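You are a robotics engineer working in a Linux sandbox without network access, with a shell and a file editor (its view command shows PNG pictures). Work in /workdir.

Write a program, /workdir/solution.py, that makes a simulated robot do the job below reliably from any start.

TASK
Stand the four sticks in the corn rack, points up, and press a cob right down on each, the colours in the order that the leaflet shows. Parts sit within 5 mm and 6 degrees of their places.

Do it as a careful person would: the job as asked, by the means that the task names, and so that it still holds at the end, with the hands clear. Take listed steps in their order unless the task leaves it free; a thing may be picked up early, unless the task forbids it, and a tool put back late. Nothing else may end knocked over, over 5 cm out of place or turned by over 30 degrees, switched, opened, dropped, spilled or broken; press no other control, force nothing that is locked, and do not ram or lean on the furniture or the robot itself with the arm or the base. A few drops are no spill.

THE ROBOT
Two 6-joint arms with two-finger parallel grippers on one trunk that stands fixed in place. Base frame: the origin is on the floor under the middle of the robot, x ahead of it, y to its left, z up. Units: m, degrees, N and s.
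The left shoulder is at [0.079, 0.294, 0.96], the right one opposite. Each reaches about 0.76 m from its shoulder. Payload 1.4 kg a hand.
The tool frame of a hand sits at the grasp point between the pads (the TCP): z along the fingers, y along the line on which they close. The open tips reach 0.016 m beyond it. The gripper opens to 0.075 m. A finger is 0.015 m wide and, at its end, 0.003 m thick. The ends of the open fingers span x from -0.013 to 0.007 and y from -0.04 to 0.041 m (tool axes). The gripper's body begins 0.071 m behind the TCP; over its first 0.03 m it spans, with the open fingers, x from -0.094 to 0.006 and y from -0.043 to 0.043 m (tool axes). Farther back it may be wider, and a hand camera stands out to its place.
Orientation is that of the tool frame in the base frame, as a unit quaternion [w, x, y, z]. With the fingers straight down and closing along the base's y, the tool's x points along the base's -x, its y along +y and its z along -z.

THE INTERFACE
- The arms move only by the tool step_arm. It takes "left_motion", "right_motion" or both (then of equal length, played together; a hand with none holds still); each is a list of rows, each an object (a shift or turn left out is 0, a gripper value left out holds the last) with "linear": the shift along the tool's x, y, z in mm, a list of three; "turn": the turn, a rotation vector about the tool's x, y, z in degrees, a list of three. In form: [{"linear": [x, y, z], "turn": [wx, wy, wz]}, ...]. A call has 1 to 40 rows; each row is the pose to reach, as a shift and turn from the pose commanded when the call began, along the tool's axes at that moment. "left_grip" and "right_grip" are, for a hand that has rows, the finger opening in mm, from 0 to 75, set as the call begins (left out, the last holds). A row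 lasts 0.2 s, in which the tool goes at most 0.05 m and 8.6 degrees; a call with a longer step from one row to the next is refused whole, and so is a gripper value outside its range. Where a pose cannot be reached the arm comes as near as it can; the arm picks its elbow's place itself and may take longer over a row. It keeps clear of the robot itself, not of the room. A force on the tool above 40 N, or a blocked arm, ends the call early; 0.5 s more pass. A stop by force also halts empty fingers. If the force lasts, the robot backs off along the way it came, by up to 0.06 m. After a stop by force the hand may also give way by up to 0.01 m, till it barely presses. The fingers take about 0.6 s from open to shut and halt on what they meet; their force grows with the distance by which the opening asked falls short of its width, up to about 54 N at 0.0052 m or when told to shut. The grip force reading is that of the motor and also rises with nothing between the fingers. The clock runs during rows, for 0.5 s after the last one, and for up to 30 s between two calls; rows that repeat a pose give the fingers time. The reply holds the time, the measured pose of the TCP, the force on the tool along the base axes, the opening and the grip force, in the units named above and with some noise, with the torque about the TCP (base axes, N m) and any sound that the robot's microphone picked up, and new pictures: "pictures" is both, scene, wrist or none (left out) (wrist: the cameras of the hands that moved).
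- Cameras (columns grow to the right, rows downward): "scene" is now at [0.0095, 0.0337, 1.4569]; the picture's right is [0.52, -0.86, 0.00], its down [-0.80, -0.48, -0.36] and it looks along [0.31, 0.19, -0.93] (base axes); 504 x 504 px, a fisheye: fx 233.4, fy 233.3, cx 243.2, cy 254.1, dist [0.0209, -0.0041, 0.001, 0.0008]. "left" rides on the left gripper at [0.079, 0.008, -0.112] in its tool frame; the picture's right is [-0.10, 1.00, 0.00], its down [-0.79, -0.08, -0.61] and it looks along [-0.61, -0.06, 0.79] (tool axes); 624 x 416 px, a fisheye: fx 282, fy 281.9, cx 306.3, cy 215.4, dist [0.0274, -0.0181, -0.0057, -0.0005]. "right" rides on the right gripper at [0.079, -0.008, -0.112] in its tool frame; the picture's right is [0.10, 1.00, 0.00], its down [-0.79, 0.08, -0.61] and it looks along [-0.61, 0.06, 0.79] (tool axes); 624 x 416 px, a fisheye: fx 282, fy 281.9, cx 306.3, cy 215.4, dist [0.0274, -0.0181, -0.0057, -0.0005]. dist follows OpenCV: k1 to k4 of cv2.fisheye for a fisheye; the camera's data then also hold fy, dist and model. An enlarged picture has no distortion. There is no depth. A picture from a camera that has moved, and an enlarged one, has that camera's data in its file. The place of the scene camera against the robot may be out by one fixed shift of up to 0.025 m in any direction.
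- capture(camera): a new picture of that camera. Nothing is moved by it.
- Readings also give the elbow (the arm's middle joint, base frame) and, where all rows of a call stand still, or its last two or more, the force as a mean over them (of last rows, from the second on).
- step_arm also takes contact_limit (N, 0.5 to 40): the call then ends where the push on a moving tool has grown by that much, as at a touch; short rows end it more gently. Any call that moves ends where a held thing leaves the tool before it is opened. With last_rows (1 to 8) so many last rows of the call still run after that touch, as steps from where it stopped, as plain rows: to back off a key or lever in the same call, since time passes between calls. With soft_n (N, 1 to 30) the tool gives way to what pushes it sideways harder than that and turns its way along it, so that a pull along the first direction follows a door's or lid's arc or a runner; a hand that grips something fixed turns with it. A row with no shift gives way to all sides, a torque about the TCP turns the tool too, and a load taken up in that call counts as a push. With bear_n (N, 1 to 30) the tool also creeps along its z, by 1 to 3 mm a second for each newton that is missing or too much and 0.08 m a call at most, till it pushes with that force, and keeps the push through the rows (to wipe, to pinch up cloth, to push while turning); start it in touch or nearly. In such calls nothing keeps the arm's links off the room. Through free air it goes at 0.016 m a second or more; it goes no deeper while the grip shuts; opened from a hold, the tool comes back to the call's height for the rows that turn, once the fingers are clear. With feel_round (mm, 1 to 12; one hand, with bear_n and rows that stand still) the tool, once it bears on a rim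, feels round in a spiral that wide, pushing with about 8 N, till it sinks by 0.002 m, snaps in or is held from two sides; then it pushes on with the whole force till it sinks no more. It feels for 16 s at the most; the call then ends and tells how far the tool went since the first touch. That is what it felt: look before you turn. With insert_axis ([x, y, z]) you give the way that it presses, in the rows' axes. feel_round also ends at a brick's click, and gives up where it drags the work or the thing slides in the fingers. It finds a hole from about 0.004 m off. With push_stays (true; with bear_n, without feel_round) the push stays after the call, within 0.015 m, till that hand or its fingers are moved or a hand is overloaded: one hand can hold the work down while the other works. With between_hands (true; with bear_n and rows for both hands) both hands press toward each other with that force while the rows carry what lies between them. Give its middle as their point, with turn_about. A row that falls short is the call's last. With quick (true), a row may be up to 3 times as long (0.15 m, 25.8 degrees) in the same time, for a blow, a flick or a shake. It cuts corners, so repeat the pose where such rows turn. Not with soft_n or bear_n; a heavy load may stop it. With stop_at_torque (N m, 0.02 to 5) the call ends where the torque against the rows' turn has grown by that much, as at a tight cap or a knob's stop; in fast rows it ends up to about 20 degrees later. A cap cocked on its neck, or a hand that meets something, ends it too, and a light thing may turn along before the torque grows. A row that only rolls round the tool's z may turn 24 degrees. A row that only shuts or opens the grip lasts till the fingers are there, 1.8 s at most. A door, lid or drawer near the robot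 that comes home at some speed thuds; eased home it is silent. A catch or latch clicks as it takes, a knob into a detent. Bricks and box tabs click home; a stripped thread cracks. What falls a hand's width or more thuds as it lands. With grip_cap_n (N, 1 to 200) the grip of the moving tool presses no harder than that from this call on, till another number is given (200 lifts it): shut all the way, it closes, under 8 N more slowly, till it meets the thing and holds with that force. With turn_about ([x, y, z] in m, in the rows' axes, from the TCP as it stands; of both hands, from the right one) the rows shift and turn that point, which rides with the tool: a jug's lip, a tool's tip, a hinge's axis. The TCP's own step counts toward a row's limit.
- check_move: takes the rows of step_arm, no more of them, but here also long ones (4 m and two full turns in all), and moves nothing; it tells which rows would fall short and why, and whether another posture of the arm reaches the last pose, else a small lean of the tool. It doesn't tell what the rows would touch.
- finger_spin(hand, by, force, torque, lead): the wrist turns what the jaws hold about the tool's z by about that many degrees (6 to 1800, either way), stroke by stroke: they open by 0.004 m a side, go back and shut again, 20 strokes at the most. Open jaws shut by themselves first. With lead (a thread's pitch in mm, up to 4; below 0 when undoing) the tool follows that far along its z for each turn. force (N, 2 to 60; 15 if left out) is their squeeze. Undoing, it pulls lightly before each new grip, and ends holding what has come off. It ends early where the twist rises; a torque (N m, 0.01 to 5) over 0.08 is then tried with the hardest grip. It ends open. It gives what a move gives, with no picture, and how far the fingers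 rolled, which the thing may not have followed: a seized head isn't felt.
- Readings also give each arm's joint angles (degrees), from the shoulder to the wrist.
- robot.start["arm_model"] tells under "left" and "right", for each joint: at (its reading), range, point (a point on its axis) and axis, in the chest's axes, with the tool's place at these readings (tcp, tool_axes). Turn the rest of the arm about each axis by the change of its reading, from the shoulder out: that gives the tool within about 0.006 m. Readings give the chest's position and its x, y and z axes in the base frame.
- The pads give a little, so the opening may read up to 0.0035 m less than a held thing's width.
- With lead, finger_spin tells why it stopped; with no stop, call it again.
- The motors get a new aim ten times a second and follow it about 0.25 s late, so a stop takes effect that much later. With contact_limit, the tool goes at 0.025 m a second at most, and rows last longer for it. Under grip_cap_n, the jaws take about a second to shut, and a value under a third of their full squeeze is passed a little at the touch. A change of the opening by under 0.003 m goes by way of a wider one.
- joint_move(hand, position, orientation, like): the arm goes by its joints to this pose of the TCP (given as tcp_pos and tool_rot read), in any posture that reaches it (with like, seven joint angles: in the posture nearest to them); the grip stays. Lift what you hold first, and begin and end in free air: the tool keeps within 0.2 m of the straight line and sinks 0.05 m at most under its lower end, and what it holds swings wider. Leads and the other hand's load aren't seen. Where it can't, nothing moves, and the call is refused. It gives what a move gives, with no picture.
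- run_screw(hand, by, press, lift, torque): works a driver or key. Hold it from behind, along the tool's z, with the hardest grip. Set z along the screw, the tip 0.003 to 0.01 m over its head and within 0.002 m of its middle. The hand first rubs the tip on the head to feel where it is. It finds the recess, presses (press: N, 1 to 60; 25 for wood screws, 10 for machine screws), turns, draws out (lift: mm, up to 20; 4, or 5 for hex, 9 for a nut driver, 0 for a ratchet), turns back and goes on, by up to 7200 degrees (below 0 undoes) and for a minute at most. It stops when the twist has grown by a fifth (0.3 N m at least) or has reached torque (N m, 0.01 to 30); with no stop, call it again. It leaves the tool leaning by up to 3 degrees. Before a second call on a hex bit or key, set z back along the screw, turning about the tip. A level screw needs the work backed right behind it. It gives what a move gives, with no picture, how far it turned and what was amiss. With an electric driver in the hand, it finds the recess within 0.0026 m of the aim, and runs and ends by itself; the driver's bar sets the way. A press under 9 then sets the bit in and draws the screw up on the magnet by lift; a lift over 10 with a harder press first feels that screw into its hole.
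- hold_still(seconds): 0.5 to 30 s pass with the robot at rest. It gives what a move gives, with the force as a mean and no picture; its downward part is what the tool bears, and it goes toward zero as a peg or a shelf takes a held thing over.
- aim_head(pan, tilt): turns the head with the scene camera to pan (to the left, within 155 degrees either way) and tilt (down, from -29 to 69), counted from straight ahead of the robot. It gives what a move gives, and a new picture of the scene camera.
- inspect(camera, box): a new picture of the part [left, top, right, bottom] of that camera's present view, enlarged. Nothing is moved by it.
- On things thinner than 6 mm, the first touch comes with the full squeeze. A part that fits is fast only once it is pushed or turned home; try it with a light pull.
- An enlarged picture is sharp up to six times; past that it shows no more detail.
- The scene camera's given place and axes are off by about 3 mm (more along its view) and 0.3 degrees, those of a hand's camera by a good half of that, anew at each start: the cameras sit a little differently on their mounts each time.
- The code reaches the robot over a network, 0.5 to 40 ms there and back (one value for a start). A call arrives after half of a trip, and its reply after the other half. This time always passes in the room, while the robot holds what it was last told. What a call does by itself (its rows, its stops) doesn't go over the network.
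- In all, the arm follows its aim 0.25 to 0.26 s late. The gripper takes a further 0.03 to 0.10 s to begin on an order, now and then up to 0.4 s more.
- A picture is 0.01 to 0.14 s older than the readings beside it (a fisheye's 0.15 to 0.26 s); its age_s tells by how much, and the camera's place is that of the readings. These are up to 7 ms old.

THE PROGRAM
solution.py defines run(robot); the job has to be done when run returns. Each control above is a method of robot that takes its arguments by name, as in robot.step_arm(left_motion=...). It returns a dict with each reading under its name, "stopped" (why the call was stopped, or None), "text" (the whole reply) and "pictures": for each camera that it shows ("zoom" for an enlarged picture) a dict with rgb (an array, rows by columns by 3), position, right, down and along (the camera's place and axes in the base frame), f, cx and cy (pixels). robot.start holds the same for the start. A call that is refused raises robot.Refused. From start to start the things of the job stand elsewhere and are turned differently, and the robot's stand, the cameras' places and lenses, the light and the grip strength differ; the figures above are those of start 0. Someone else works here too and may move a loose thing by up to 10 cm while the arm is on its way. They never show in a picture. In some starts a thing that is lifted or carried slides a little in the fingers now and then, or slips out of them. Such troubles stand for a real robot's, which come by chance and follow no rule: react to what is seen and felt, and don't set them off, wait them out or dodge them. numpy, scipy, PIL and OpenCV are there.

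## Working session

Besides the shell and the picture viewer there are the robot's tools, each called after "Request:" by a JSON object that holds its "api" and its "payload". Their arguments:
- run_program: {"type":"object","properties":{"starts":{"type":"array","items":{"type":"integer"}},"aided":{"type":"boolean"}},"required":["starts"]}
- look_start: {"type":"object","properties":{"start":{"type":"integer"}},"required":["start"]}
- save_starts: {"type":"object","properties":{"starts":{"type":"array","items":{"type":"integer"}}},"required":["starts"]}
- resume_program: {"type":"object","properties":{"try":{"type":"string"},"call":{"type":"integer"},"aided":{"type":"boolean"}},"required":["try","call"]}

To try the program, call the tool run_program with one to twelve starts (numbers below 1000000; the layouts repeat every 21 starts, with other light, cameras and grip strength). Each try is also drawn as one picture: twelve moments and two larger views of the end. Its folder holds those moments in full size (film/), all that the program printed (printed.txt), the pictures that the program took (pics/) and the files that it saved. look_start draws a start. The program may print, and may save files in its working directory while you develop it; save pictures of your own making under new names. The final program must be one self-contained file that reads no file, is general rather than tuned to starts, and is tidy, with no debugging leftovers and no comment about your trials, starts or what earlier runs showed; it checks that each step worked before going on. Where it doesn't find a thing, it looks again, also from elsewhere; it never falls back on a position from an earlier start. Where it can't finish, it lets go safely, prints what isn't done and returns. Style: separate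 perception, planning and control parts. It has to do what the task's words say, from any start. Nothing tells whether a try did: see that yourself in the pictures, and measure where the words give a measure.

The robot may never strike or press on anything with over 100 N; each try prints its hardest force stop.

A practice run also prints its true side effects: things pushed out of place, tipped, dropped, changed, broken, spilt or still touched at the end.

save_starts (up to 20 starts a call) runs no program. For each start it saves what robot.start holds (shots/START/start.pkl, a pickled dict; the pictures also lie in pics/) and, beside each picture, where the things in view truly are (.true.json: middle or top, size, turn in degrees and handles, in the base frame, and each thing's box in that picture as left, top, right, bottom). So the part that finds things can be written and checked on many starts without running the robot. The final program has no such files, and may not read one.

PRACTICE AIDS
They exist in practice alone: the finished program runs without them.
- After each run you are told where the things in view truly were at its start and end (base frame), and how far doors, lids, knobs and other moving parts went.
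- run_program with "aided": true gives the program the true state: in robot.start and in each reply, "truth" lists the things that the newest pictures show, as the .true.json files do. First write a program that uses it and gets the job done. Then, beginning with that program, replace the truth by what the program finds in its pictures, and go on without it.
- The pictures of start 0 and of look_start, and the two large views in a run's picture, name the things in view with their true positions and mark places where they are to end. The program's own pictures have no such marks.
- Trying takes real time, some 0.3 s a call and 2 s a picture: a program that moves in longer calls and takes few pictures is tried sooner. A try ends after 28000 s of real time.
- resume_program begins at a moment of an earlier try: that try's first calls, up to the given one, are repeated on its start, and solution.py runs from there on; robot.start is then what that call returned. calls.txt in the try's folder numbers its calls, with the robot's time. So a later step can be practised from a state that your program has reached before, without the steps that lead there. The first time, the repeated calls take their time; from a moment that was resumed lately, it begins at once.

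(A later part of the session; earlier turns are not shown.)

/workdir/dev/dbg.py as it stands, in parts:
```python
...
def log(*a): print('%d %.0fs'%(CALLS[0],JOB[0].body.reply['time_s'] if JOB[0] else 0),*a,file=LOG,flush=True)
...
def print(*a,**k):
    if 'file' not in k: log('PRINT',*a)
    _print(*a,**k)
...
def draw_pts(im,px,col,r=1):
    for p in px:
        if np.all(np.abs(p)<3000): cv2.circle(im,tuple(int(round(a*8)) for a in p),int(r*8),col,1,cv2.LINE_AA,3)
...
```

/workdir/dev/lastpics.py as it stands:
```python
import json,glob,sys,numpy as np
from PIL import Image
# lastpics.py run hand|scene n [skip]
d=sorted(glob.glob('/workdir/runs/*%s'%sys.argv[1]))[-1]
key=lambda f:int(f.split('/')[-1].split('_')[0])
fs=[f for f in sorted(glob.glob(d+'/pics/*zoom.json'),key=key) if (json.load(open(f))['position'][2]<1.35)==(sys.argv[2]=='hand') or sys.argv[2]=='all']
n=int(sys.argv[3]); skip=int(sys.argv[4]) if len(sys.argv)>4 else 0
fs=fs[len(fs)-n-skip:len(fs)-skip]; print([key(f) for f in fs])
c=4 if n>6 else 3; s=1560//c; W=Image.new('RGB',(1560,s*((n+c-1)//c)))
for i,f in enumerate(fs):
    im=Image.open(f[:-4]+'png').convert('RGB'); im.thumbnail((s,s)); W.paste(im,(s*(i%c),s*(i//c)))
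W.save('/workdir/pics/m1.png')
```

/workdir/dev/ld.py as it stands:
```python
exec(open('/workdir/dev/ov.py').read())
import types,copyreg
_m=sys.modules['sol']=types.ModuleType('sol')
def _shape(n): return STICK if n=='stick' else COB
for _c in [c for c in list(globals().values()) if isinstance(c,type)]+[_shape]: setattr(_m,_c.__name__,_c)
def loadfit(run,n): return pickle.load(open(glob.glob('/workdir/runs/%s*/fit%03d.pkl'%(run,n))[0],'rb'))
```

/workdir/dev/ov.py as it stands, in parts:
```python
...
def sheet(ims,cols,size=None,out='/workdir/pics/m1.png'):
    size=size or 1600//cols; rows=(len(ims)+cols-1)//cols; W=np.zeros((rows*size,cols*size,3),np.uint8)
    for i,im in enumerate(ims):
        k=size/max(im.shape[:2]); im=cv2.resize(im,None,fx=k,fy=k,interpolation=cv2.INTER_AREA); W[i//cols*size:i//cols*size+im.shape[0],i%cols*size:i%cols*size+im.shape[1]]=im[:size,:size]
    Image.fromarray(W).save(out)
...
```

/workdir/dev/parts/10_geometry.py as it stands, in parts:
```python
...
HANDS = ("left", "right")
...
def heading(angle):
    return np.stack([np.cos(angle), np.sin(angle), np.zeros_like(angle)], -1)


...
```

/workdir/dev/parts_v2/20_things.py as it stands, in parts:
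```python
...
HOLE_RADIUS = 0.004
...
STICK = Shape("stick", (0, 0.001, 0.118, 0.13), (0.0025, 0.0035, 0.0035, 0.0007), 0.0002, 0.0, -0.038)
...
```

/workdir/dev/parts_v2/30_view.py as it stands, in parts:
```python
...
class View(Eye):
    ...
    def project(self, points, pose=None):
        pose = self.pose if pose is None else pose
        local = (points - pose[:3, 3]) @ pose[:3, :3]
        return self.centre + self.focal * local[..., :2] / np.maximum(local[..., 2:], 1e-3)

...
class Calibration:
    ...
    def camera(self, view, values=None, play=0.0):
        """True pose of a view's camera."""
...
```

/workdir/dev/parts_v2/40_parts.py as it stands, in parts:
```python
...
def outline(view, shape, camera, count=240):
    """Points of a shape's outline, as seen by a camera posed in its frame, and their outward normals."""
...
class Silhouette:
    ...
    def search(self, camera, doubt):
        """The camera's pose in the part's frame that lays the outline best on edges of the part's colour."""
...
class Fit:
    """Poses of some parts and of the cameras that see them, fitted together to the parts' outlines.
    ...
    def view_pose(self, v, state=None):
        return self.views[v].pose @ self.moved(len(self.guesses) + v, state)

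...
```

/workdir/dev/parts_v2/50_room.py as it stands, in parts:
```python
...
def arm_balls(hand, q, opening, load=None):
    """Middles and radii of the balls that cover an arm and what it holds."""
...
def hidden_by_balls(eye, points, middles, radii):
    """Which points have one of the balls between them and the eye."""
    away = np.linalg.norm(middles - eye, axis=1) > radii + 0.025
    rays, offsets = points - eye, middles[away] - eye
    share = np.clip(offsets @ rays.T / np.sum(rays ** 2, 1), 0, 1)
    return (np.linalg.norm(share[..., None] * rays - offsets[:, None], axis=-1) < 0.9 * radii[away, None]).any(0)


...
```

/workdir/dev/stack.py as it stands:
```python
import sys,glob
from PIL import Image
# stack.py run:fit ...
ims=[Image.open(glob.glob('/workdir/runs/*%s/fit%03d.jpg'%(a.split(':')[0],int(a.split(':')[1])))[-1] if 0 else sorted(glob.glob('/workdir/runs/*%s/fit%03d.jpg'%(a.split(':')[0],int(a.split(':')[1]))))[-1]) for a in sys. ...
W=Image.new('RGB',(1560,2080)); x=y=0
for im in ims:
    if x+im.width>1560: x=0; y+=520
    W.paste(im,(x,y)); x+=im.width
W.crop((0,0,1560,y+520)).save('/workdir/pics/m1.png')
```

```bash
cd /workdir/runs; grep -n "" 032_start109/log.txt | sed -n '/supply cob 0/,$p' | cut -c1-230 | head -90
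```

```text
163:560 644s supply cob 0 real 1039s
164:561 644s   find yellow -> [[517, 173, 758]]
165:561 644s pick left yellow cob .
166:567 657s     fit045 ['l'] yellow cob agree 1.00 moved [-3.9  7.7 -2.9  4.5 -0.5  0. ] views
167:567 657s     fit046 ['l'] yellow cob agree 0.87 moved [ 15.8   5.2   2.9   5.2 -11.4   0. ] views
168:567 657s     confirm left yellow cob [513.8 171.3 766.7] merit 0.92
169:574 665s   approach left [ 1.4 -0.1  2.8] [-0.1 -0.6  0.3]
170:576 667s   feed left . -> [ 0.1  1.5 -1.9] F [-0.7 -0.2  1.8]
171:580 668s   creep left . . -> [0.3 0.1 1. ] F [ 0.9 -1.3  1.1]
172:581 670s   close_on left yellow cob -> 0.0429
173:587 673s     fit047 ['l'] yellow cob agree 1.00 moved [-0.1 -0.3 -0.2  0.1  0.1  0. ] views
174:587 673s set_in left 0 yellow cob .
175:598 687s     fit048 ['l', 'r'] stick agree 1.00 1.00 moved [-0.1  0.1  0.1 -0.1 -0.   0. ] yellow cob agree 0.99 0.97 moved [-1.2  0.4 -0.6  0.5  0.2  0. ] views [-1.3 -1.1  0.5  0.  -0.1  0. ] [-0.5 -0.6 -0.3  0.1 -0.  -0.1]
176:598 687s   take_aim left 0 . . -> offset [ 0.2  0.5 17.8] tilt 1.0 doubt 0.64 grip [ 2.9  0.6 75.6] truth [0.7, 0.272, 0.969] tilt 1
177:602 695s   approach left [-0.9 -0.  -2.2] [0.3 0.6 0.7]
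178:606 697s     fit049 ['l', 'r'] stick agree 0.96 1.00 moved [-0.1  0.1  0.1  0.  -0.1  0. ] yellow cob agree 0.99 0.97 moved [ 0.4 -0.2  0.1  0.   0.   0.1] views [-1.5 -0.9  0.   0.1 -0.1  0. ] [-0.3 -0.7 -0.2  0.1 -0.  -0.1]
179:606 697s   take_aim left 0 . . -> offset [-0.7 -0.8  4.9] tilt 0.3 doubt 0.60 grip [ 2.5  0.7 75.6] truth [0.699, 0.272, 0.957] tilt 1
180:614 711s   approach left [ 0.3 -0.6 -0.2] [ 0.3 -0.3  1.8] [0.2 0.4 0.4] [0.1 0.3 0.2]
181:616 714s   feed left . -> [ 0.2 -0.2  1.5] F [-0.9  0.7 -0.2]
182:616 714s   enter left . -> True
183:618 716s   feed left . -> [ 1.1 -0.3 -1.9] F [-3.8 -0.4  0.4]
184:620 716s   STOPPED: stopped in row 16 (left hand): the arm was blocked; the commanded pose is now the measured one
185:620 716s   SOUND: ['heard: snap']
186:622 721s   push left . . -> [696.6 271.2 910.5]
187:622 721s   press left -> True
188:632 734s     fit050 ['s*'] stick agree 1.00 moved [-0.2  0.5  0.1 -0.1  0.2  0. ] views
189:632 734s     fit051 ['s*'] stick agree 0.96 moved [-0.1  0.4  0.1  0.1  0.1 -0. ] views
190:632 734s     fit052 ['s*'] stick agree 1.00 moved [-0.1 -0.2  0.2 -0.   0.5 -0. ] views
191:632 734s     fit053 ['s*'] yellow cob agree 0.99 moved [-1.3  1.5  0.7 -1.2 -1.1  0. ] views
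192:632 734s   take_stock . -> rack [696.7 164.2] stick1 [-0.1  0.7  0.1] stick2 [0.  0.3 0.1] stick3 [ 0.4 -0.2  0.2] cob0 [-2.7  3.1  0.7]
193:632 734s supply cob 1 real 1160s
194:633 734s   find purple -> [[512, 328, 761]]
195:633 734s pick left purple cob .
196:639 743s     fit054 ['l'] purple cob agree 1.00 moved [-5.   7.4  0.5  4.6 -0.1  0. ] views
197:639 743s     fit055 ['l'] purple cob agree 0.88 moved [ 18.2   5.4   0.1   5.  -10.5   0. ] views
198:639 743s     confirm left purple cob [509.8 325.5 767.3] merit 0.83
199:646 751s   approach left [0.1 0.3 1.6] [0.1 0.2 1.1]
200:648 753s   feed left . -> [-0.1  0.1 -0.6] F [-2.4 -0.6  1.7]
201:650 754s   creep left . . -> [-0.4 -0.  -1.3] F [-1.6  0.5  2.5]
202:651 755s   close_on left purple cob -> 0.0435
203:657 759s     fit056 ['l'] purple cob agree 1.00 moved [ 0.7 -0.7  0.   0.3 -0.4 -0. ] views
204:657 759s set_in left 1 purple cob .
205:668 774s     fit057 ['l', 'r'] stick agree 1.00 0.99 moved [ 0.   0.1  0.   0.  -0.1 -0. ] purple cob agree 0.99 1.00 moved [-0.2  0.  -0.8  0.1  0.  -0. ] views [-0.3  0.3 -0.8  0.   0.  -0. ] [-1.  -0.2 -0.3  0.  -0.1 -0. ]
206:668 774s   take_aim left 1 . . -> offset [ 0.9  1.7 17.3] tilt 0.5 doubt 1.09 grip [ 1.1  0.6 75.1] truth [0.701, 0.205, 0.968] tilt 1
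207:674 785s   approach left [ 0.1  1.1 -2.5] [0.7 0.7 2. ] [-0.6  0.4 -1.4]
208:678 787s     fit058 ['l', 'r'] stick agree 1.00 0.99 moved [ 0.   0.1  0.  -0.1 -0.1 -0. ] purple cob agree 0.98 0.99 moved [-0.1 -0.2 -0.1  0.  -0.1 -0. ] views [-0.6  0.8 -1.1  0.  -0.  -0.1] [-1.  -0.3 -0.1  0.  -0.1 -0. ]
209:678 787s   take_aim left 1 . . -> offset [ 0.7 -1.6  7.3] tilt 0.4 doubt 1.03 grip [ 1.3  0.8 75.3] truth [0.7, 0.202, 0.958] tilt 1
210:686 801s   approach left [-0.2 -0.4 -0.9] [ 0.2 -0.6  0.2] [-0.  -0.2  1.7] [-0.2  0.2 -1.3]
211:688 804s   feed left . -> [ 0.6 -0.   0.5] F [-3.2  0.4  0.5]
212:688 804s   enter left . -> True
213:690 806s   feed left . -> [-0.7 -0.2 -2.2] F [ 0.8 -1.  -1.6]
214:692 806s   SOUND: ['heard: snap']
215:694 810s   push left . . -> [697.2 201.1 910.4]
216:694 810s   press left -> True
217:704 823s     fit059 ['s*'] stick agree 0.98 moved [-0.1  0.3  0.1  0.   0.2 -0. ] views
218:704 823s     fit060 ['s*'] stick agree 1.00 moved [-0.1 -0.2  0.2 -0.   0.5 -0. ] views
219:704 823s     fit061 ['s*'] yellow cob agree 0.97 moved [-1.2  2.4 -0.2 -2.1 -1.   0. ] views
220:704 823s     fit062 ['s*'] purple cob agree 1.00 moved [-1.1  1.5  0.4 -1.2 -0.9  0. ] views
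221:704 823s   take_stock . -> rack [696.7 164.2] stick2 [0.1 0.3 0.1] stick3 [ 0.4 -0.2  0.1] cob0 [-2.4  5.2 -0.3] cob1 [-2.3  3.1  0.3]
222:704 823s supply cob 2 real 1275s
223:705 823s   find white -> [[512, 94, 770]]
224:705 823s pick left white cob .
225:711 835s     fit063 ['l'] white cob agree 0.88 moved [-4.3  1.7 -2.  -1.4 -2.9 -0. ] views
226:711 835s     fit064 ['l'] white cob agree 0.69 moved [-2.5 -8.8  0.4 -4.1 -1.6  0. ] views
227:711 835s     confirm left white cob [510.9  93.8 771. ] merit 0.51
228:720 846s   approach left [ 1.1 -0.8  0.7] [-3.5  0.8 -3.6] [ 2.7 -1.3  4. ]
229:722 848s   feed left . -> [1.2 0.4 0.5] F [-6.4  2.3  0.4]
230:724 849s   creep left . . -> [-1.1  0.3  0. ] F [ 1.6 -2.6  0.9]
231:725 850s   close_on left white cob -> 0.0435
232:731 853s     fit065 ['l'] white cob agree 0.87 moved [-4.8  0.4  4.   0.3  4.2 -0. ] views
233:731 853s set_in left 2 white cob .
234:742 869s     fit066 ['l', 'r'] stick agree 0.00 1.00 moved [ 0.  -0.  -0.  -0.2 -0.3 -0. ] white cob agree 0.99 0.96 moved [ 3.3  0.5  0.5  0.8 -1.1  0. ] views [ 0.4 -0.7 -0.3  0.1 -0.   0. ] [-0.5  0.7 -0.5 -0.  -0.  -0.1]
235:742 869s   take_aim left 2 . . -> offset [ 4.5  1.6 18.5] tilt 1.1 doubt 4.65 grip [-3.   0.8 87.2] truth [0.702, 0.132, 0.971] tilt 1
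236:748 880s   approach left [-0.5 -2.4  2. ] [ 0.5  0.2 -1.2] [ 0.4 -0.1 -0.4]
237:752 882s     fit067 ['l', 'r'] stick agree 0.00 1.00 moved [ 0.1 -0.1 -0.  -0.2 -0.2 -0. ] white cob agree 1.00 0.96 moved [ 0.4  0.1 -0.3  0.2  0.  -0.1] views [ 0.4 -0.5 -0.4  0.1 -0.   0. ] [-0.5  0.6 -0.5 -0.  -0.  -0.1]
238:752 882s   take_aim left 2 . . -> offset [ 0.   0.1 12.2] tilt 0.2 doubt 4.62 grip [-3.4  0.9 87.6] truth [0.699, 0.132, 0.964] tilt 0
239:752 882s   approach left
240:757 887s     fit068 ['l', 'r', 's'] stick agree 0.00 1.00 0.00 moved [ 0.1 -0.1  0.1 -0.3 -0.2 -0. ] white cob agree 1.00 0.97 0.95 moved [-0.  -0.1 -0.1  0.   0.  -0. ] views [ 0.4 -0.5 -0.2  0.1 -0.   0. ] [-0.5  0.7 -0.5 -0
241:757 887s   take_aim left 2 . . -> offset [ 0.2 -0.1 12.4] tilt 0.3 doubt 4.49 grip [-3.4  1.  87.7] truth [0.699, 0.132, 0.964] tilt 0
242:760 895s   approach left
243:765 897s     fit069 ['l', 'r', 's'] stick agree 0.00 1.00 0.00 moved [-0.1 -0.1  0.  -0.3  0.2  0. ] white cob agree 1.00 0.96 0.94 moved [ 0.3  0.2 -0.   0.  -0.1 -0.1] views [ 0.2 -0.   0.2  0.1 -0.1  0. ] [-0.3  0.1 -0.1 -0
244:765 897s   take_aim left 2 . . -> offset [ 0.1 -0.2 13.3] tilt 0.4 doubt 4.75 grip [-3.5  0.9 87.7] truth [0.699, 0.132, 0.964] tilt 0
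245:770 908s   approach left [0.7 0.8 0.3]
246:775 910s     fit070 ['l', 'r', 's'] stick agree 0.00 0.99 0.00 moved [-0.1 -0.1  0.  -0.3  0.1  0. ] white cob agree 1.00 0.98 0.96 moved [ 0.2  0.1  0.2 -0.1 -0.1 -0. ] views [ 0.  -0.3 -0.1  0.1 -0.   0. ] [-1.5  0.7 -0.2 -0
247:775 910s   take_aim left 2 . . -> offset [-0.5 -1.1 11.3] tilt 0.2 doubt 4.58 grip [-3.6  0.7 87.6] truth [0.699, 0.132, 0.963] tilt 0
248:778 916s   approach left
249:783 918s     fit071 ['l', 'r', 's'] stick agree 0.00 0.99 0.00 moved [ 0.1 -0.1  0.  -0.4  0.1  0. ] white cob agree 1.00 0.98 0.96 moved [-0.1 -0.  -0.1  0.   0.1 -0. ] views [-0.2 -0.2 -0.   0.1 -0.   0. ] [ 0.7  0.7  0.4 -0
250:783 918s   take_aim left 2 . . -> offset [-0.4 -1.3 11.6] tilt 0.2 doubt 4.62 grip [-3.6  0.8 87.7] truth [0.699, 0.132, 0.963] tilt 0
251:786 924s   approach left
252:791 927s     fit072 ['l', 'r', 's'] stick agree 0.00 0.99 0.00 moved [-0.1 -0.  -0.  -0.2  0.1 -0. ] white cob agree 1.00 0.97 0.96 moved [-0.1 -0.4  0.  -0.   0.  -0.1] views [ 0.1 -0.2  0.3  0.1 -0.1  0. ] [-1.   0.9  0.1 -0
```

```bash
cd /workdir/runs; cat > /workdir/dev/st.py <<'E'
import re,glob,sys,numpy as np
lean=[]
for f in sorted(glob.glob('/workdir/runs/%s*/log.txt'%sys.argv[1])):
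    seq='';shape=None
    for l in open(f):
        m=re.search(r'supply (\w+) (\d)',l)
        if m: shape=m[1]; seq+=' %s%s:'%(shape[0],m[2])
        if 'take_aim' in l: seq+='.'
        if ' enter ' in l: seq+='+' if 'True' in l else 'x'
        if 'pass_over' in l: seq+='>'
        m=re.search(r"\['l', 'r'.*?\] stick agree (\S+) (\S+).*? moved \[(.*?)\] \w+ cob",l) or re.search(r"\['r', 'l'.*?\] stick agree (\S+) (\S+).*? moved \[(.*?)\] \w+ cob",l)
        if m and float(m[1])>.8 and float(m[2])>.8: lean.append([float(x) for x in re.findall(r'-?[\d.]+',m[3])])
    print(f.split('/')[-2][4:],seq[:260])
lean=np.array(lean); np.set_printoptions(precision=2,suppress=True)
if len(lean): print(len(lean),lean.std(0),np.percentile(np.hypot(lean[:,3],lean[:,4]),[50,75,90,99]))
E
python3 /workdir/dev/st.py 032; sed -n '/supply stick 3/,/supply cob 0/p' 032_start115/log.txt | grep -v "fit0" | cut -c1-170 | head -60
```

```text
start105  s0:>..+ s1:>..+ s2:>....x..+ s3:>..x...x..+ c0:..+ c1:.....+ c2:........+ c3:..+
start106  s0:>.......+ s1:>.....+ s2:>...+ s3:>..+ c0:..+ c1:..+ c2:..+ c3:..+
start107  s0:>....+ s1: s1: s1: s1: s1: s1: s1: s1:
start108  s0:>...x..+ s1:>..x..x.....x..+ s2:>...+ s3:>>...+ c0:........ c0:..+ c1:........ c1:........ c1:........ c1:........ c1:........ c1:........ c1:........ c1:........
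start109  s0:>..x.x..+ s1:>..+ s2:>....+ s3:>...+ c0:..+ c1:..+ c2:........ c2:........ c2:........ c2:........ c2:........ c2:........ c2:........ c2:........
start110  s0: s0: s0: s0: s0: s0: s0: s0:
start111  s0:>...+ s1:>...+ s2:>..+ s3:>>...+ c0:......+ c1: c1:..+ c2:...+ c3:........ c3:........ c3: c3:> c3:> c3:..+
start113  s0:>.....x..+ s1:>...+ s2:>....+ s3:>...+ c0:..+ c1:..+ c2: c2: c2: c2: c2: c2: c2: c2:
start114  s0:>...x......x..x.+ s0:......+ s1:>>....+ s2:>>..+ s3:>>..+ c0:>....+ c1:> c1:> c1:>....+ c2:........ c2:........ c2:........ c2:...+ c3:>.....+
start115  s0:>..+ s1:>..x...+ s2:>>..+ s3:>>..x..x..x..x...x.x s3:..+ c0:...+ c1:..+ c2:..+ c3:>...+
start116  s0:>....+ s1:>...+ s2:>...+ s3:>.......+ c0:..+ c1:..+ c2:..+ c3:..+
start117  s0:>...x..+ s1:>..x..+ s2:>...+ s3:>> s3:> s3:.....x..x..+ c0:..+ c1:..+ c2:........ c2:........ c2:........ c2:........ c2:........ c2:...+ c3:..+
78 [0.13 0.19 0.2  0.26 0.3  0.  ] [0.22 0.45 0.71 1.  ]
459 528s supply stick 3 real 850s
460 528s   find wood -> [[582, -298, 753]]
460 528s pick right stick .
466 539s     confirm right stick [ 578.8 -296.7  755.6] merit 0.63
475 550s   approach right [-0.9  0.   4.2] [ 1.5  0.  -0.8] [ 0.6 -0.1  0.8]
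477 552s   feed right . -> [ 0.  -0.4 -0.5] F [-7.6 -1.6  0.4]
481 554s   creep right . . -> [-1.6 -0.3 -0.2] F [-2.   0.7  0.6]
482 554s   close_on right stick -> 0.0056
486 557s pass_over right .
501 574s   approach left [-0.4 -0.1  0.5]
503 576s   feed left . -> [-0.4 -0.2 -0.9] F [-2.5  2.1  2.5]
505 577s   creep left . . -> [ 0.5 -0.5  0.6] F [-1.9  1.7  1.9]
506 578s   close_on left stick -> 0.0057
513 583s pass_over left .
536 608s   approach right [-0.8  0.3  1.4] [-1.3 -1.   0.9] [0.6 1.6 0.7]
538 610s   feed right . -> [ 1.  -0.9  0.7] F [-5.3 -2.1 -0.2]
542 611s   creep right . . -> [-1.2 -0.5  1.2] F [3.6 0.3 1.9]
543 612s   close_on right stick -> 0.0055
550 617s set_in right 3 stick .
565 638s   take_aim right 3 . . -> offset [ 3.2  1.2 20.2] tilt 0.3 doubt 0.38 grip [ 0.2  1.4 76.6] truth [0.705, -0.145, 0.87] tilt 0
567 642s   approach right [ 0.1  0.  -0. ]
571 644s   take_aim right 3 . . -> offset [0.1 0.3 5.5] tilt 0.2 doubt 0.33 grip [ 0.   1.5 76.9] truth [0.702, -0.146, 0.855] tilt 0
579 657s   approach right [-1.   0.2 -3.7] [0.4 0.3 1.8] [0.6 0.2 2. ] [-0.6 -0.1 -1.8]
581 660s   feed right . -> [-0.4 -0.6 -9.2] F [-6.7 -2.   5.1]
583 661s   enter right . -> False
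588 664s   take_aim right 3 . . -> offset [-2.4 -0.4  5.1] tilt 1.0 doubt 0.33 grip [-0.4  1.5 77.3] truth [0.7, -0.146, 0.855] tilt 1
594 673s   approach right [ 0.1 -0.6  3. ] [-1.  -0.6 -1.9] [-0.2 -0.2 -0.5]
598 676s   take_aim right 3 . . -> offset [0.5 0.8 7.3] tilt 0.1 doubt 0.33 grip [-0.2  1.7 77.1] truth [0.702, -0.146, 0.857] tilt 0
606 688s   approach right [ 0.5  0.5 -0.4] [-0.9 -0.1 -0.3] [1.1 0.3 2.7] [-0.3 -0.5 -2.5]
608 691s   feed right . -> [-0.4 -0.4 -8.2] F [-5.5 -1.7  4.1]
610 692s   enter right . -> False
615 695s   take_aim right 3 . . -> offset [-2.2 -0.3  4.7] tilt 0.9 doubt 0.33 grip [-0.4  1.3 77.2] truth [0.7, -0.146, 0.855] tilt 1
621 704s   approach right [-0.8  0.6  0.5] [-0.1  0.9  1.7] [-0.4  0.9  1.2]
625 707s   take_aim right 3 . . -> offset [ 0.6 -1.2  6. ] tilt 0.0 doubt 0.33 grip [-0.   1.5 76.9] truth [0.702, -0.148, 0.856] tilt 0
633 720s   approach right [-0.5  0.2 -1. ] [ 0.5 -0.2  0.2] [ 0.4 -0.1  2.1] [-0.2 -0.3 -2. ]
635 722s   feed right . -> [-0.6 -0.2 -9.4] F [-2.   0.4  4.6]
637 723s   enter right . -> False
642 726s   take_aim right 3 . . -> offset [-1.1 -1.7  6.1] tilt 0.5 doubt 0.33 grip [-0.8  1.3 77.3] truth [0.701, -0.148, 0.856] tilt 0
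648 736s   approach right [-0.5  1.5  3. ] [-0.8  0.4 -1.1] [-0.8 -0.3 -1. ]
652 738s   take_aim right 3 . . -> offset [1.1 0.2 8. ] tilt 0.1 doubt 0.33 grip [-0.2  1.2 76.9] truth [0.703, -0.146, 0.858] tilt 0
660 751s   approach right [ 0.5 -0.3 -0.4] [0.3 0.2 1.6] [-0.2 -0.3 -1.2] [ 0.6 -0.1  0.5]
662 753s   feed right . -> [ -1.   -0.1 -11. ] F [-2.1  0.2  4.8]
664 754s   enter right . -> False
669 757s   take_aim right 3 . . -> offset [-1.3 -0.9  5.9] tilt 0.9 doubt 0.33 grip [-0.4  1.5 77.4] truth [0.701, -0.147, 0.856] tilt 1
675 767s   approach right [-0.6  1.1  1.7] [-0.8  0.5  0.2] [-0.5  0.  -0.3]
679 769s   take_aim right 3 . . -> offset [ 0.9 -1.3  7.5] tilt 0.3 doubt 0.34 grip [-0.2  1.6 76.9] truth [0.702, -0.147, 0.857] tilt 0
681 773s   approach right [ 0.2  0.6 -0.3]
685 776s   take_aim right 3 . . -> offset [-0.  -0.4  6. ] tilt 0.1 doubt 0.33 grip [-0.1  1.6 76.6] truth [0.702, -0.147, 0.856] tilt 0
693 788s   approach right [ 0.1 -0.   0.8] [-0.   0.2 -0.9] [ 0.1 -0.1  0.9] [-0.  -0.3 -0.3]
695 791s   feed right . -> [ -0.7  -0.5 -10.3] F [-3.4 -0.1  5.9]
697 792s   enter right . -> False
702 794s   take_aim right 3 . . -> offset [-1.2 -0.5  5.1] tilt 0.9 doubt 0.33 grip [-0.3  1.5 77.2] truth [0.702, -0.147, 0.855] tilt 1
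710 807s   approach right [-1.2  0.8  1.1] [0.2 0.9 3.1] [-0.   0.  -0.6] [-0.1  0.3 -1.3]
712 810s   feed right . -> [-0.8 -0.3 -8.6] F [-1.4 -0.5  4.1]
714 811s   enter right . -> False
714 811s PRINT stick 4: the stick does not go in
714 811s recover .
725 822s   take_stock . -> rack [702.  -27.4] stick0 [-0.1  0.4  0. ] stick1 [-0.   0.6 -0. ] stick2 [1.1 0.3 0.7]
725 822s search_table
731 822s supply stick 3 real 1297s
```

```bash
cd /workdir/dev; grep -l "feel_round" *.py parts_v*/* 2>/dev/null; grep -n "feel_round" *.py parts_v*/* | cut -c1-220 | head; grep -l feel_round /workdir/runs/*/calls.txt | head
```

```text
(no output)
```

```bash
cd /workdir/dev; python3 stack.py 115:45 115:46 115:47 115:48 2>&1 | tail -1; grep -n "fit04[0-9]" ../runs/032_start115/log.txt | cut -c1-200
```

```text
150:565 638s     fit040 ['r*', 'l*'] stick agree 0.97 0.83 moved [ 1.3 -0.2  0.1  0.1 -0.5  0. ] views [-0.2  0.4  2.  -0.1 -0.  -0. ] [ 1.6 -0.2 -1.3  0.   0.1  0.1]
153:571 644s     fit041 ['r*', 'l*'] stick agree 0.98 0.87 moved [ 0.1  0.1 -0.3  0.1  0.   0. ] views [-0.1  0.5  2.  -0.  -0.  -0. ] [ 1.6 -0.1 -1.4  0.   0.1  0.1]
158:588 664s     fit042 ['r*', 'l*'] stick agree 0.95 0.86 moved [ 0.3 -0.  -0.4 -0.   0.1  0. ] views [ 0.  -0.   1.1  0.   0.   0. ] [ 1.4 -0.4 -1.   0.   0.1  0.1]
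161:598 676s     fit043 ['r*', 'l*'] stick agree 0.95 0.90 moved [-0.1 -0.2  0.2 -0.  -0.  -0. ] views [ 0.4  0.7  1.9 -0.   0.   0. ] [ 1.4 -0.2 -1.2  0.   0.1  0.1]
166:615 695s     fit044 ['r*', 'l*'] stick agree 0.97 0.88 moved [ 0.1  0.4 -0.1 -0.1  0.1  0. ] views [2.6 0.1 1.3 0.  0.1 0.1] [ 1.2 -0.5 -0.9  0.   0.1  0.1]
169:625 707s     fit045 ['r*', 'l*'] stick agree 0.99 0.87 moved [-0.4 -0.2  0.3  0.  -0.  -0. ] views [ 2.5  0.9  2.  -0.1  0.1  0.1] [ 1.  -0.3 -1.4  0.   0.1  0. ]
174:642 726s     fit046 ['r*', 'l*'] stick agree 0.99 0.88 moved [ 0.6  0.2 -0.5  0.   0.1  0. ] views [2.6 0.4 1.  0.  0.1 0.1] [ 1.  -0.5 -0.9  0.   0.1  0.1]
177:652 738s     fit047 ['r*', 'l*'] stick agree 0.97 0.90 moved [-0.5  0.1  0.4  0.  -0.  -0. ] views [ 2.5  0.9  1.9 -0.1  0.1  0.1] [ 1.2 -0.2 -1.1  0.   0.1  0. ]
182:669 757s     fit048 ['r*', 'l*'] stick agree 0.98 0.86 moved [ 0.  -0.2 -0.5  0.   0.1  0. ] views [ 3.1  0.4  1.4 -0.   0.1  0.1] [ 1.1 -0.4 -0.9  0.   0.1  0.1]
185:679 769s     fit049 ['r*', 'l*'] stick agree 0.99 0.89 moved [-0.2 -0.1  0.6  0.  -0.  -0. ] views [ 2.4  0.9  1.8 -0.1  0.1  0.1] [ 1.1 -0.2 -1.3  0.   0.1  0. ]
```

```bash
cd /workdir/dev; cat > t_foot.py <<'E'
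exec(open('/workdir/dev/ld.py').read())
ims=[]
for n in (41,43,45,47):
    views,guesses,anchors,arms,room=loadfit('032_start115',n)
    fit=Fit(views,guesses,lambda view,part,pts:np.any([hidden_by_balls(view.eye,pts,*arm_balls(h,*arms[h])) for h in HANDS],0),anchors)
    for v,view in enumerate(views):
        im=view.raw.astype(np.uint8).copy(); p=anchors[v].pixels[0]; k=5
        x0,y0=int(p[0])-45,int(p[1])-60
        im=cv2.resize(im[max(y0,0):y0+90,max(x0,0):x0+90],None,fx=k,fy=k,interpolation=cv2.INTER_CUBIC); o=np.array([max(x0,0),max(y0,0)])
        c=fit.camera(v,0); draw_pts(im,(view.project(outline(view,STICK,c,400)[0],c)-o+0.5)*k-0.5,(255,0,255),0.7)
        hole=anchors[v].points[0]
        draw_pts(im,(view.project(hole+HOLE_RADIUS*heading(np.linspace(0,6.28,30)),fit.view_pose(v))-o+0.5)*k-0.5,(255,255,0),0.7)
        ims.append(im); print(n,v,view.eye-hole,view.focal/np.linalg.norm(view.eye-hole)/1000)
sheet(ims,4)
E
python3 t_foot.py
```

```text
41 0 [-0.13 -0.04  0.06] 2.09734878357729
41 1 [-0.14  0.27  0.07] 2.783494454817472
43 0 [-0.13 -0.04  0.07] 2.0782213264497345
43 1 [-0.14  0.27  0.07] 2.767017027489432
45 0 [-0.13 -0.04  0.06] 2.1226322326466978
45 1 [-0.14  0.27  0.07] 2.802687181457319
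47 0 [-0.13 -0.04  0.07] 2.078451579544079
47 1 [-0.14  0.27  0.06] 2.762070114213813
```

View /workdir/pics/m1.png

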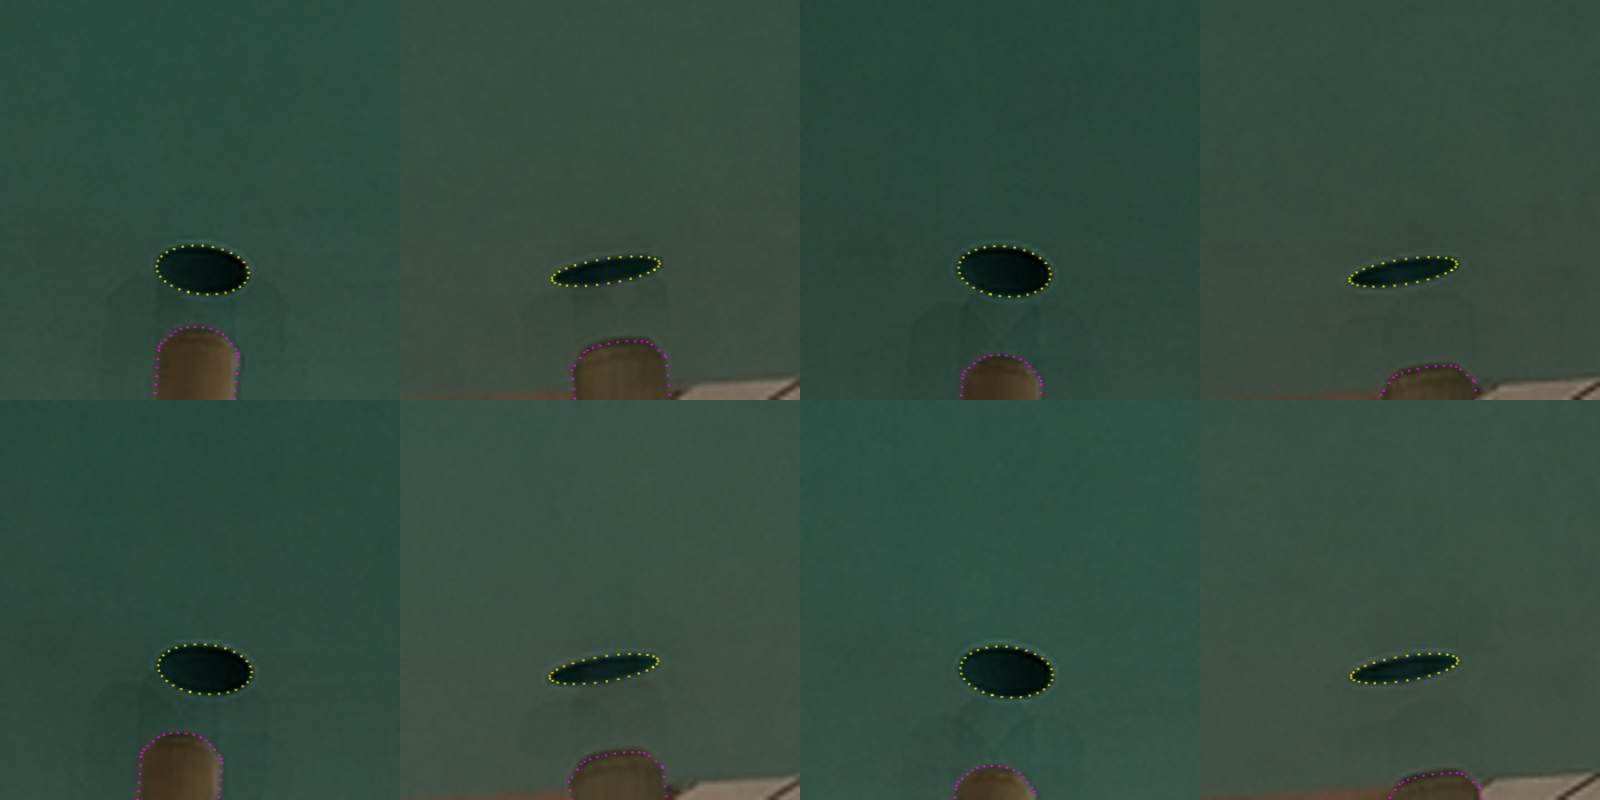

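```bash
cd /workdir/runs; sed -n '/supply cob 2/,$p' 032_start113/log.txt | grep -v "\['s\*'\]" | cut -c1-190 | head -56; ls 032_start113/*.pkl | grep state | tail -9 | xargs -n1 basename | tr '\n' ' '
```

```text
734 845s supply cob 2 real 1306s
735 845s   find white -> [[452, 111, 764]]
735 845s pick left white cob .
741 858s     fit066 ['l'] white cob agree 1.00 moved [-2.3  7.8 -3.2  3.8 -1.3 -0. ] views
741 858s     fit067 ['l'] white cob agree 0.64 moved [ 4.5 -2.2  3.2 -0.1 -1.3 -0. ] views
741 858s     confirm left white cob [451.9 112.  764.3] merit 0.53
750 869s   approach left [0.6 0.5 2.9] [-0.6  0.1 -1.6] [-0.6 -0.1 -2.1]
752 871s   feed left . -> [-0.1  0.5  0.5] F [-0.1  0.4  1.2]
752 871s   creep left . . -> [-0.7  0.4 -1.5] F [-0.1  0.4  1.2]
753 873s   close_on left white cob -> 0.0435
757 873s   STOPPED: stopped in row 4 (left hand): the held thing left the tool; the commanded pose is now the measured one
759 876s PRINT cob 3: the white cob has slipped out of the left hand
759 876s recover .
768 882s   take_stock . -> rack [648.7 157.3] stick2 [-0.1  0.5  0. ] stick3 [0.1 0.1 0.1] cob0 [ 5.9 -3.9  1.5] cob1 [-2.7 -0.1  0.3]
768 882s search_table
774 882s supply cob 2 real 1369s
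775 882s   find white -> [[449, 115, 764]]
775 882s pick left white cob .
781 899s     fit073 ['l'] white cob agree 0.99 moved [-3.2  7.8 -3.4  4.  -1.6 -0. ] views
781 899s     fit074 ['l'] white cob agree 0.66 moved [ 1.4 -1.3  3.5  0.7 -1.5 -0. ] views
781 899s     confirm left white cob [448.3 115.5 765.8] merit 0.52
786 905s   approach left [ 0.1  0.8 -0. ]
788 907s   feed left . -> [-0.5  0.6  0.2] F [ 0.4 -0.1  1.1]
790 907s   creep left . . -> [0.5 0.2 1.4] F [-2.1  0.   2.4]
791 909s   close_on left white cob -> 0.0433
797 912s     fit075 ['l'] white cob agree 0.99 moved [ 0.8 -0.2 -0.7  0.   0.6 -0. ] views
797 912s set_in left 2 white cob .
800 912s   STOPPED: stopped in row 10 (left hand): the held thing left the tool; the commanded pose is now the measured one
802 919s PRINT cob 3: the white cob has slipped out of the left hand
802 919s recover .
811 926s   take_stock . -> rack [648.7 157.3] stick2 [-0.1  0.4  0. ] stick3 [0.2 0.1 0.1] cob0 [ 5.8 -4.   1.6] cob1 [-2.9 -0.2  0.3]
811 926s search_table
817 926s supply cob 2 real 1452s
818 926s   find white -> [[550, 68, 770]]
818 926s pick left white cob .
824 943s     fit081 ['l'] white cob agree 0.83 moved [-24.6   1.6  11.4   2.4   7.8  -0. ] views
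824 943s     fit082 ['l'] white cob agree 0.84 moved [ -8.1   4.2  18.3   2.5 -11.4  -0. ] views
824 943s     confirm left white cob [523.1  71.6 776.5] merit 0.60
824 943s PRINT cob 3: the white cob is not where it was
824 943s recover .
832 954s   take_stock . -> rack [648.7 157.3] stick2 [-0.1  0.4  0. ] stick3 [0.2 0.1 0.1] cob0 [ 5.8 -3.9  1.5] cob1 [-2.9 -0.3  0.3]
832 954s search_table
838 954s supply cob 2 real 1532s
839 954s   find white -> [[549, 68, 769]]
839 954s pick left white cob .
844 972s     fit088 ['l'] white cob agree 0.76 moved [-24.6   1.7  12.6   2.3   7.6  -0. ] views
844 972s     fit089 ['l'] white cob agree 0.92 moved [ -0.7   4.1   6.5   2.3 -15.5  -0. ] views
844 972s     confirm left white cob [524.3  71.4 776.9] merit 0.60
844 972s PRINT cob 3: the white cob is not where it was
844 972s recover .
852 983s   take_stock . -> rack [648.7 157.3] stick2 [-0.1  0.4  0. ] stick3 [0.2 0.1 0.1] cob0 [ 6.  -3.9  1.4] cob1 [-2.9 -0.2  0.3]
852 983s search_table
858 983s supply cob 2 real 1611s
859 983s   find white -> [[549, 68, 770]]
859 983s pick left white cob .
864 1000s     fit095 ['l'] white cob agree 0.71 moved [-25.1   1.8  10.7   2.5   7.4  -0. ] views
state_cob2_838.pkl state_cob2_858.pkl state_cob2_878.pkl state_cob2_898.pkl state_cob2_918.pkl state_stick0_93.pkl state_stick1_260.pkl state_stick2_379.pkl state_stick3_496.pkl 
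```

```bash
cd /workdir/dev; python3 lastpics.py 113 all 12 30; cat lib.py | head -20
```

```text
[890, 891, 892, 893, 894, 900, 908, 909, 910, 911, 912, 913]
import glob,pickle,time,json,sys,os
from PIL import Image
for f in sorted(glob.glob('/workdir/dev/parts/*.py')): exec(compile(open(f).read(),f,'exec'))
np.set_printoptions(precision=2,suppress=True,linewidth=200)
def loadpic(f):
    j=json.load(open(f.replace('.png','.json'))); j['rgb']=np.array(Image.open(f).convert('RGB')); return j
```

View /workdir/pics/m1.png

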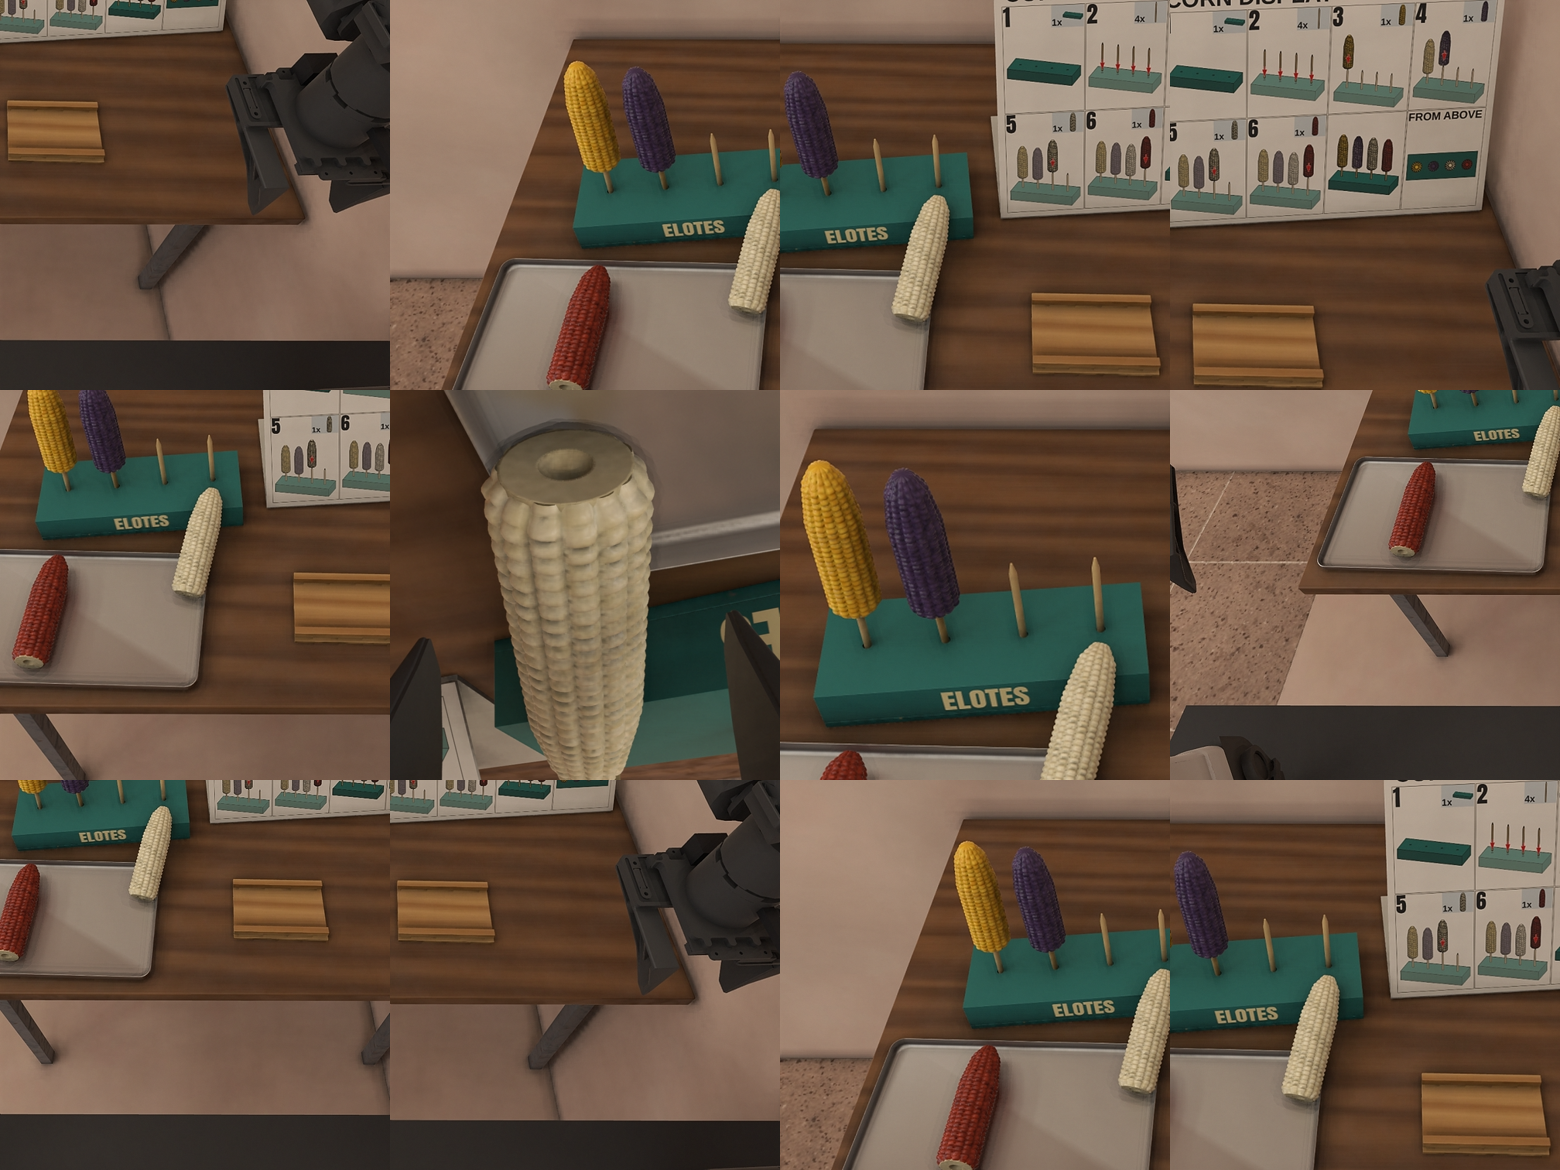

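```bash
cd /workdir/runs; grep -B4 "cannot be made out\|does not see" 032_start117/log.txt 032_start114/log.txt | cut -d- -f2- | cut -c1-200
```

```text
527 611s     fit038 ['l', 'r'] stick agree 0.86 0.89 moved [ 1.   1.4  0.5 -0.2 -0.7  0. ] views [ 1.2  2.6 -0.1 -0.1  0.1 -0. ] [-2.7  0.  -1.1 -0.  -0.1 -0.1]
527 611s pass_over left .
541 625s     fit039 ['l', 'r'] stick agree 0.00 0.90 moved [-0.2  2.5 -1.6  0.2  0.2  0. ] views [ 0.3  1.  -1.5 -0.   0.  -0. ] [-1.7  1.1 -0.4 -0.1 -0.1 -0. ]
541 625s     fit040 ['l', 'r'] stick agree 0.00 0.90 moved [-0.4  5.1 -3.3  0.2  0.3  0. ] views [ 0.3  0.2 -0.4 -0.   0.   0. ] [-0.4  0.3 -0.3 -0.  -0.  -0. ]
032_start117/log.txt:541 625s PRINT stick 4: the stick in the left hand cannot be made out
-
556 636s supply stick 3 real 1017s
556 636s pass_over left .
566 669s     fit044 ['l', 'r'] stick agree 0.00 0.90 moved [ 0.3  3.  -1.2  0.3  0.3 -0. ] views [ 1.8  1.2 -1.5 -0.   0.1  0. ] [-1.9  1.1 -1.8 -0.1 -0.1 -0. ]
566 669s     fit045 ['l', 'r'] stick agree 0.00 0.90 moved [ 0.6  6.2 -2.6  0.3  0.5 -0. ] views [ 1.5  0.2 -0.4 -0.   0.1  0. ] [-0.4  0.5 -1.4 -0.  -0.  -0. ]
032_start117/log.txt:566 669s PRINT stick 4: the stick in the left hand cannot be made out
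-
993 1173s   close_on left purple cob -> 0.0434
999 1176s     fit078 ['l'] purple cob agree 0.90 moved [ 9.9  1.4 -1.4  1.  -4.4  0.1] views
999 1176s pass_over left .
1009 1192s     fit079 ['l', 'r'] purple cob agree 0.79 0.38 moved [-1.7 -0.4 -3.   1.3  4.6 -0.1] views [-1.   0.5 -0.5  0.  -0.1 -0. ] [-0.9 -0.1  0.8 -0.  -0.  -0. ]
032_start114/log.txt:1009 1192s PRINT cob 2: the right hand does not see the purple cob
-
1018 1206s search_table
1024 1206s supply cob 1 real 1866s
1024 1206s pass_over left .
1034 1227s     fit084 ['l', 'r'] purple cob agree 0.73 0.42 moved [-0.9  0.3 -0.7  0.4  1.  -0. ] views [-1.1  2.3 -2.3 -0.1 -0.  -0. ] [-3.2  0.7  1.9 -0.1 -0.1 -0.1]
032_start114/log.txt:1034 1227s PRINT cob 2: the right hand does not see the purple cob
```

```bash
cd /workdir/dev; python3 stack.py 117:38 114:78 117:39 114:77 114:79 114:76; grep -n "fit07[5-9]\|fit08[0-9]" ../runs/032_start114/log.txt | cut -c1-200 | grep -v "'s\*'"
```

```text
279:981 1160s     fit076 ['l'] purple cob agree 0.82 moved [-14.3  17.8  11.   14.8   9.1   0. ] views
280:981 1160s     fit077 ['l'] purple cob agree 0.51 moved [-5.2  4.6 -8.3  4.  -0.7 -0. ] views
286:999 1176s     fit078 ['l'] purple cob agree 0.90 moved [ 9.9  1.4 -1.4  1.  -4.4  0.1] views
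288:1009 1192s     fit079 ['l', 'r'] purple cob agree 0.79 0.38 moved [-1.7 -0.4 -3.   1.3  4.6 -0.1] views [-1.   0.5 -0.5  0.  -0.1 -0. ] [-0.9 -0.1  0.8 -0.  -0.  -0. ]
299:1034 1227s     fit084 ['l', 'r'] purple cob agree 0.73 0.42 moved [-0.9  0.3 -0.7  0.4  1.  -0. ] views [-1.1  2.3 -2.3 -0.1 -0.  -0. ] [-3.2  0.7  1.9 -0.1 -0.1 -0.1]
312:1069 1274s     fit089 ['l'] purple cob agree 0.91 moved [ -1.4  -6.8 -17.4  -4.    0.   -0. ] views
```

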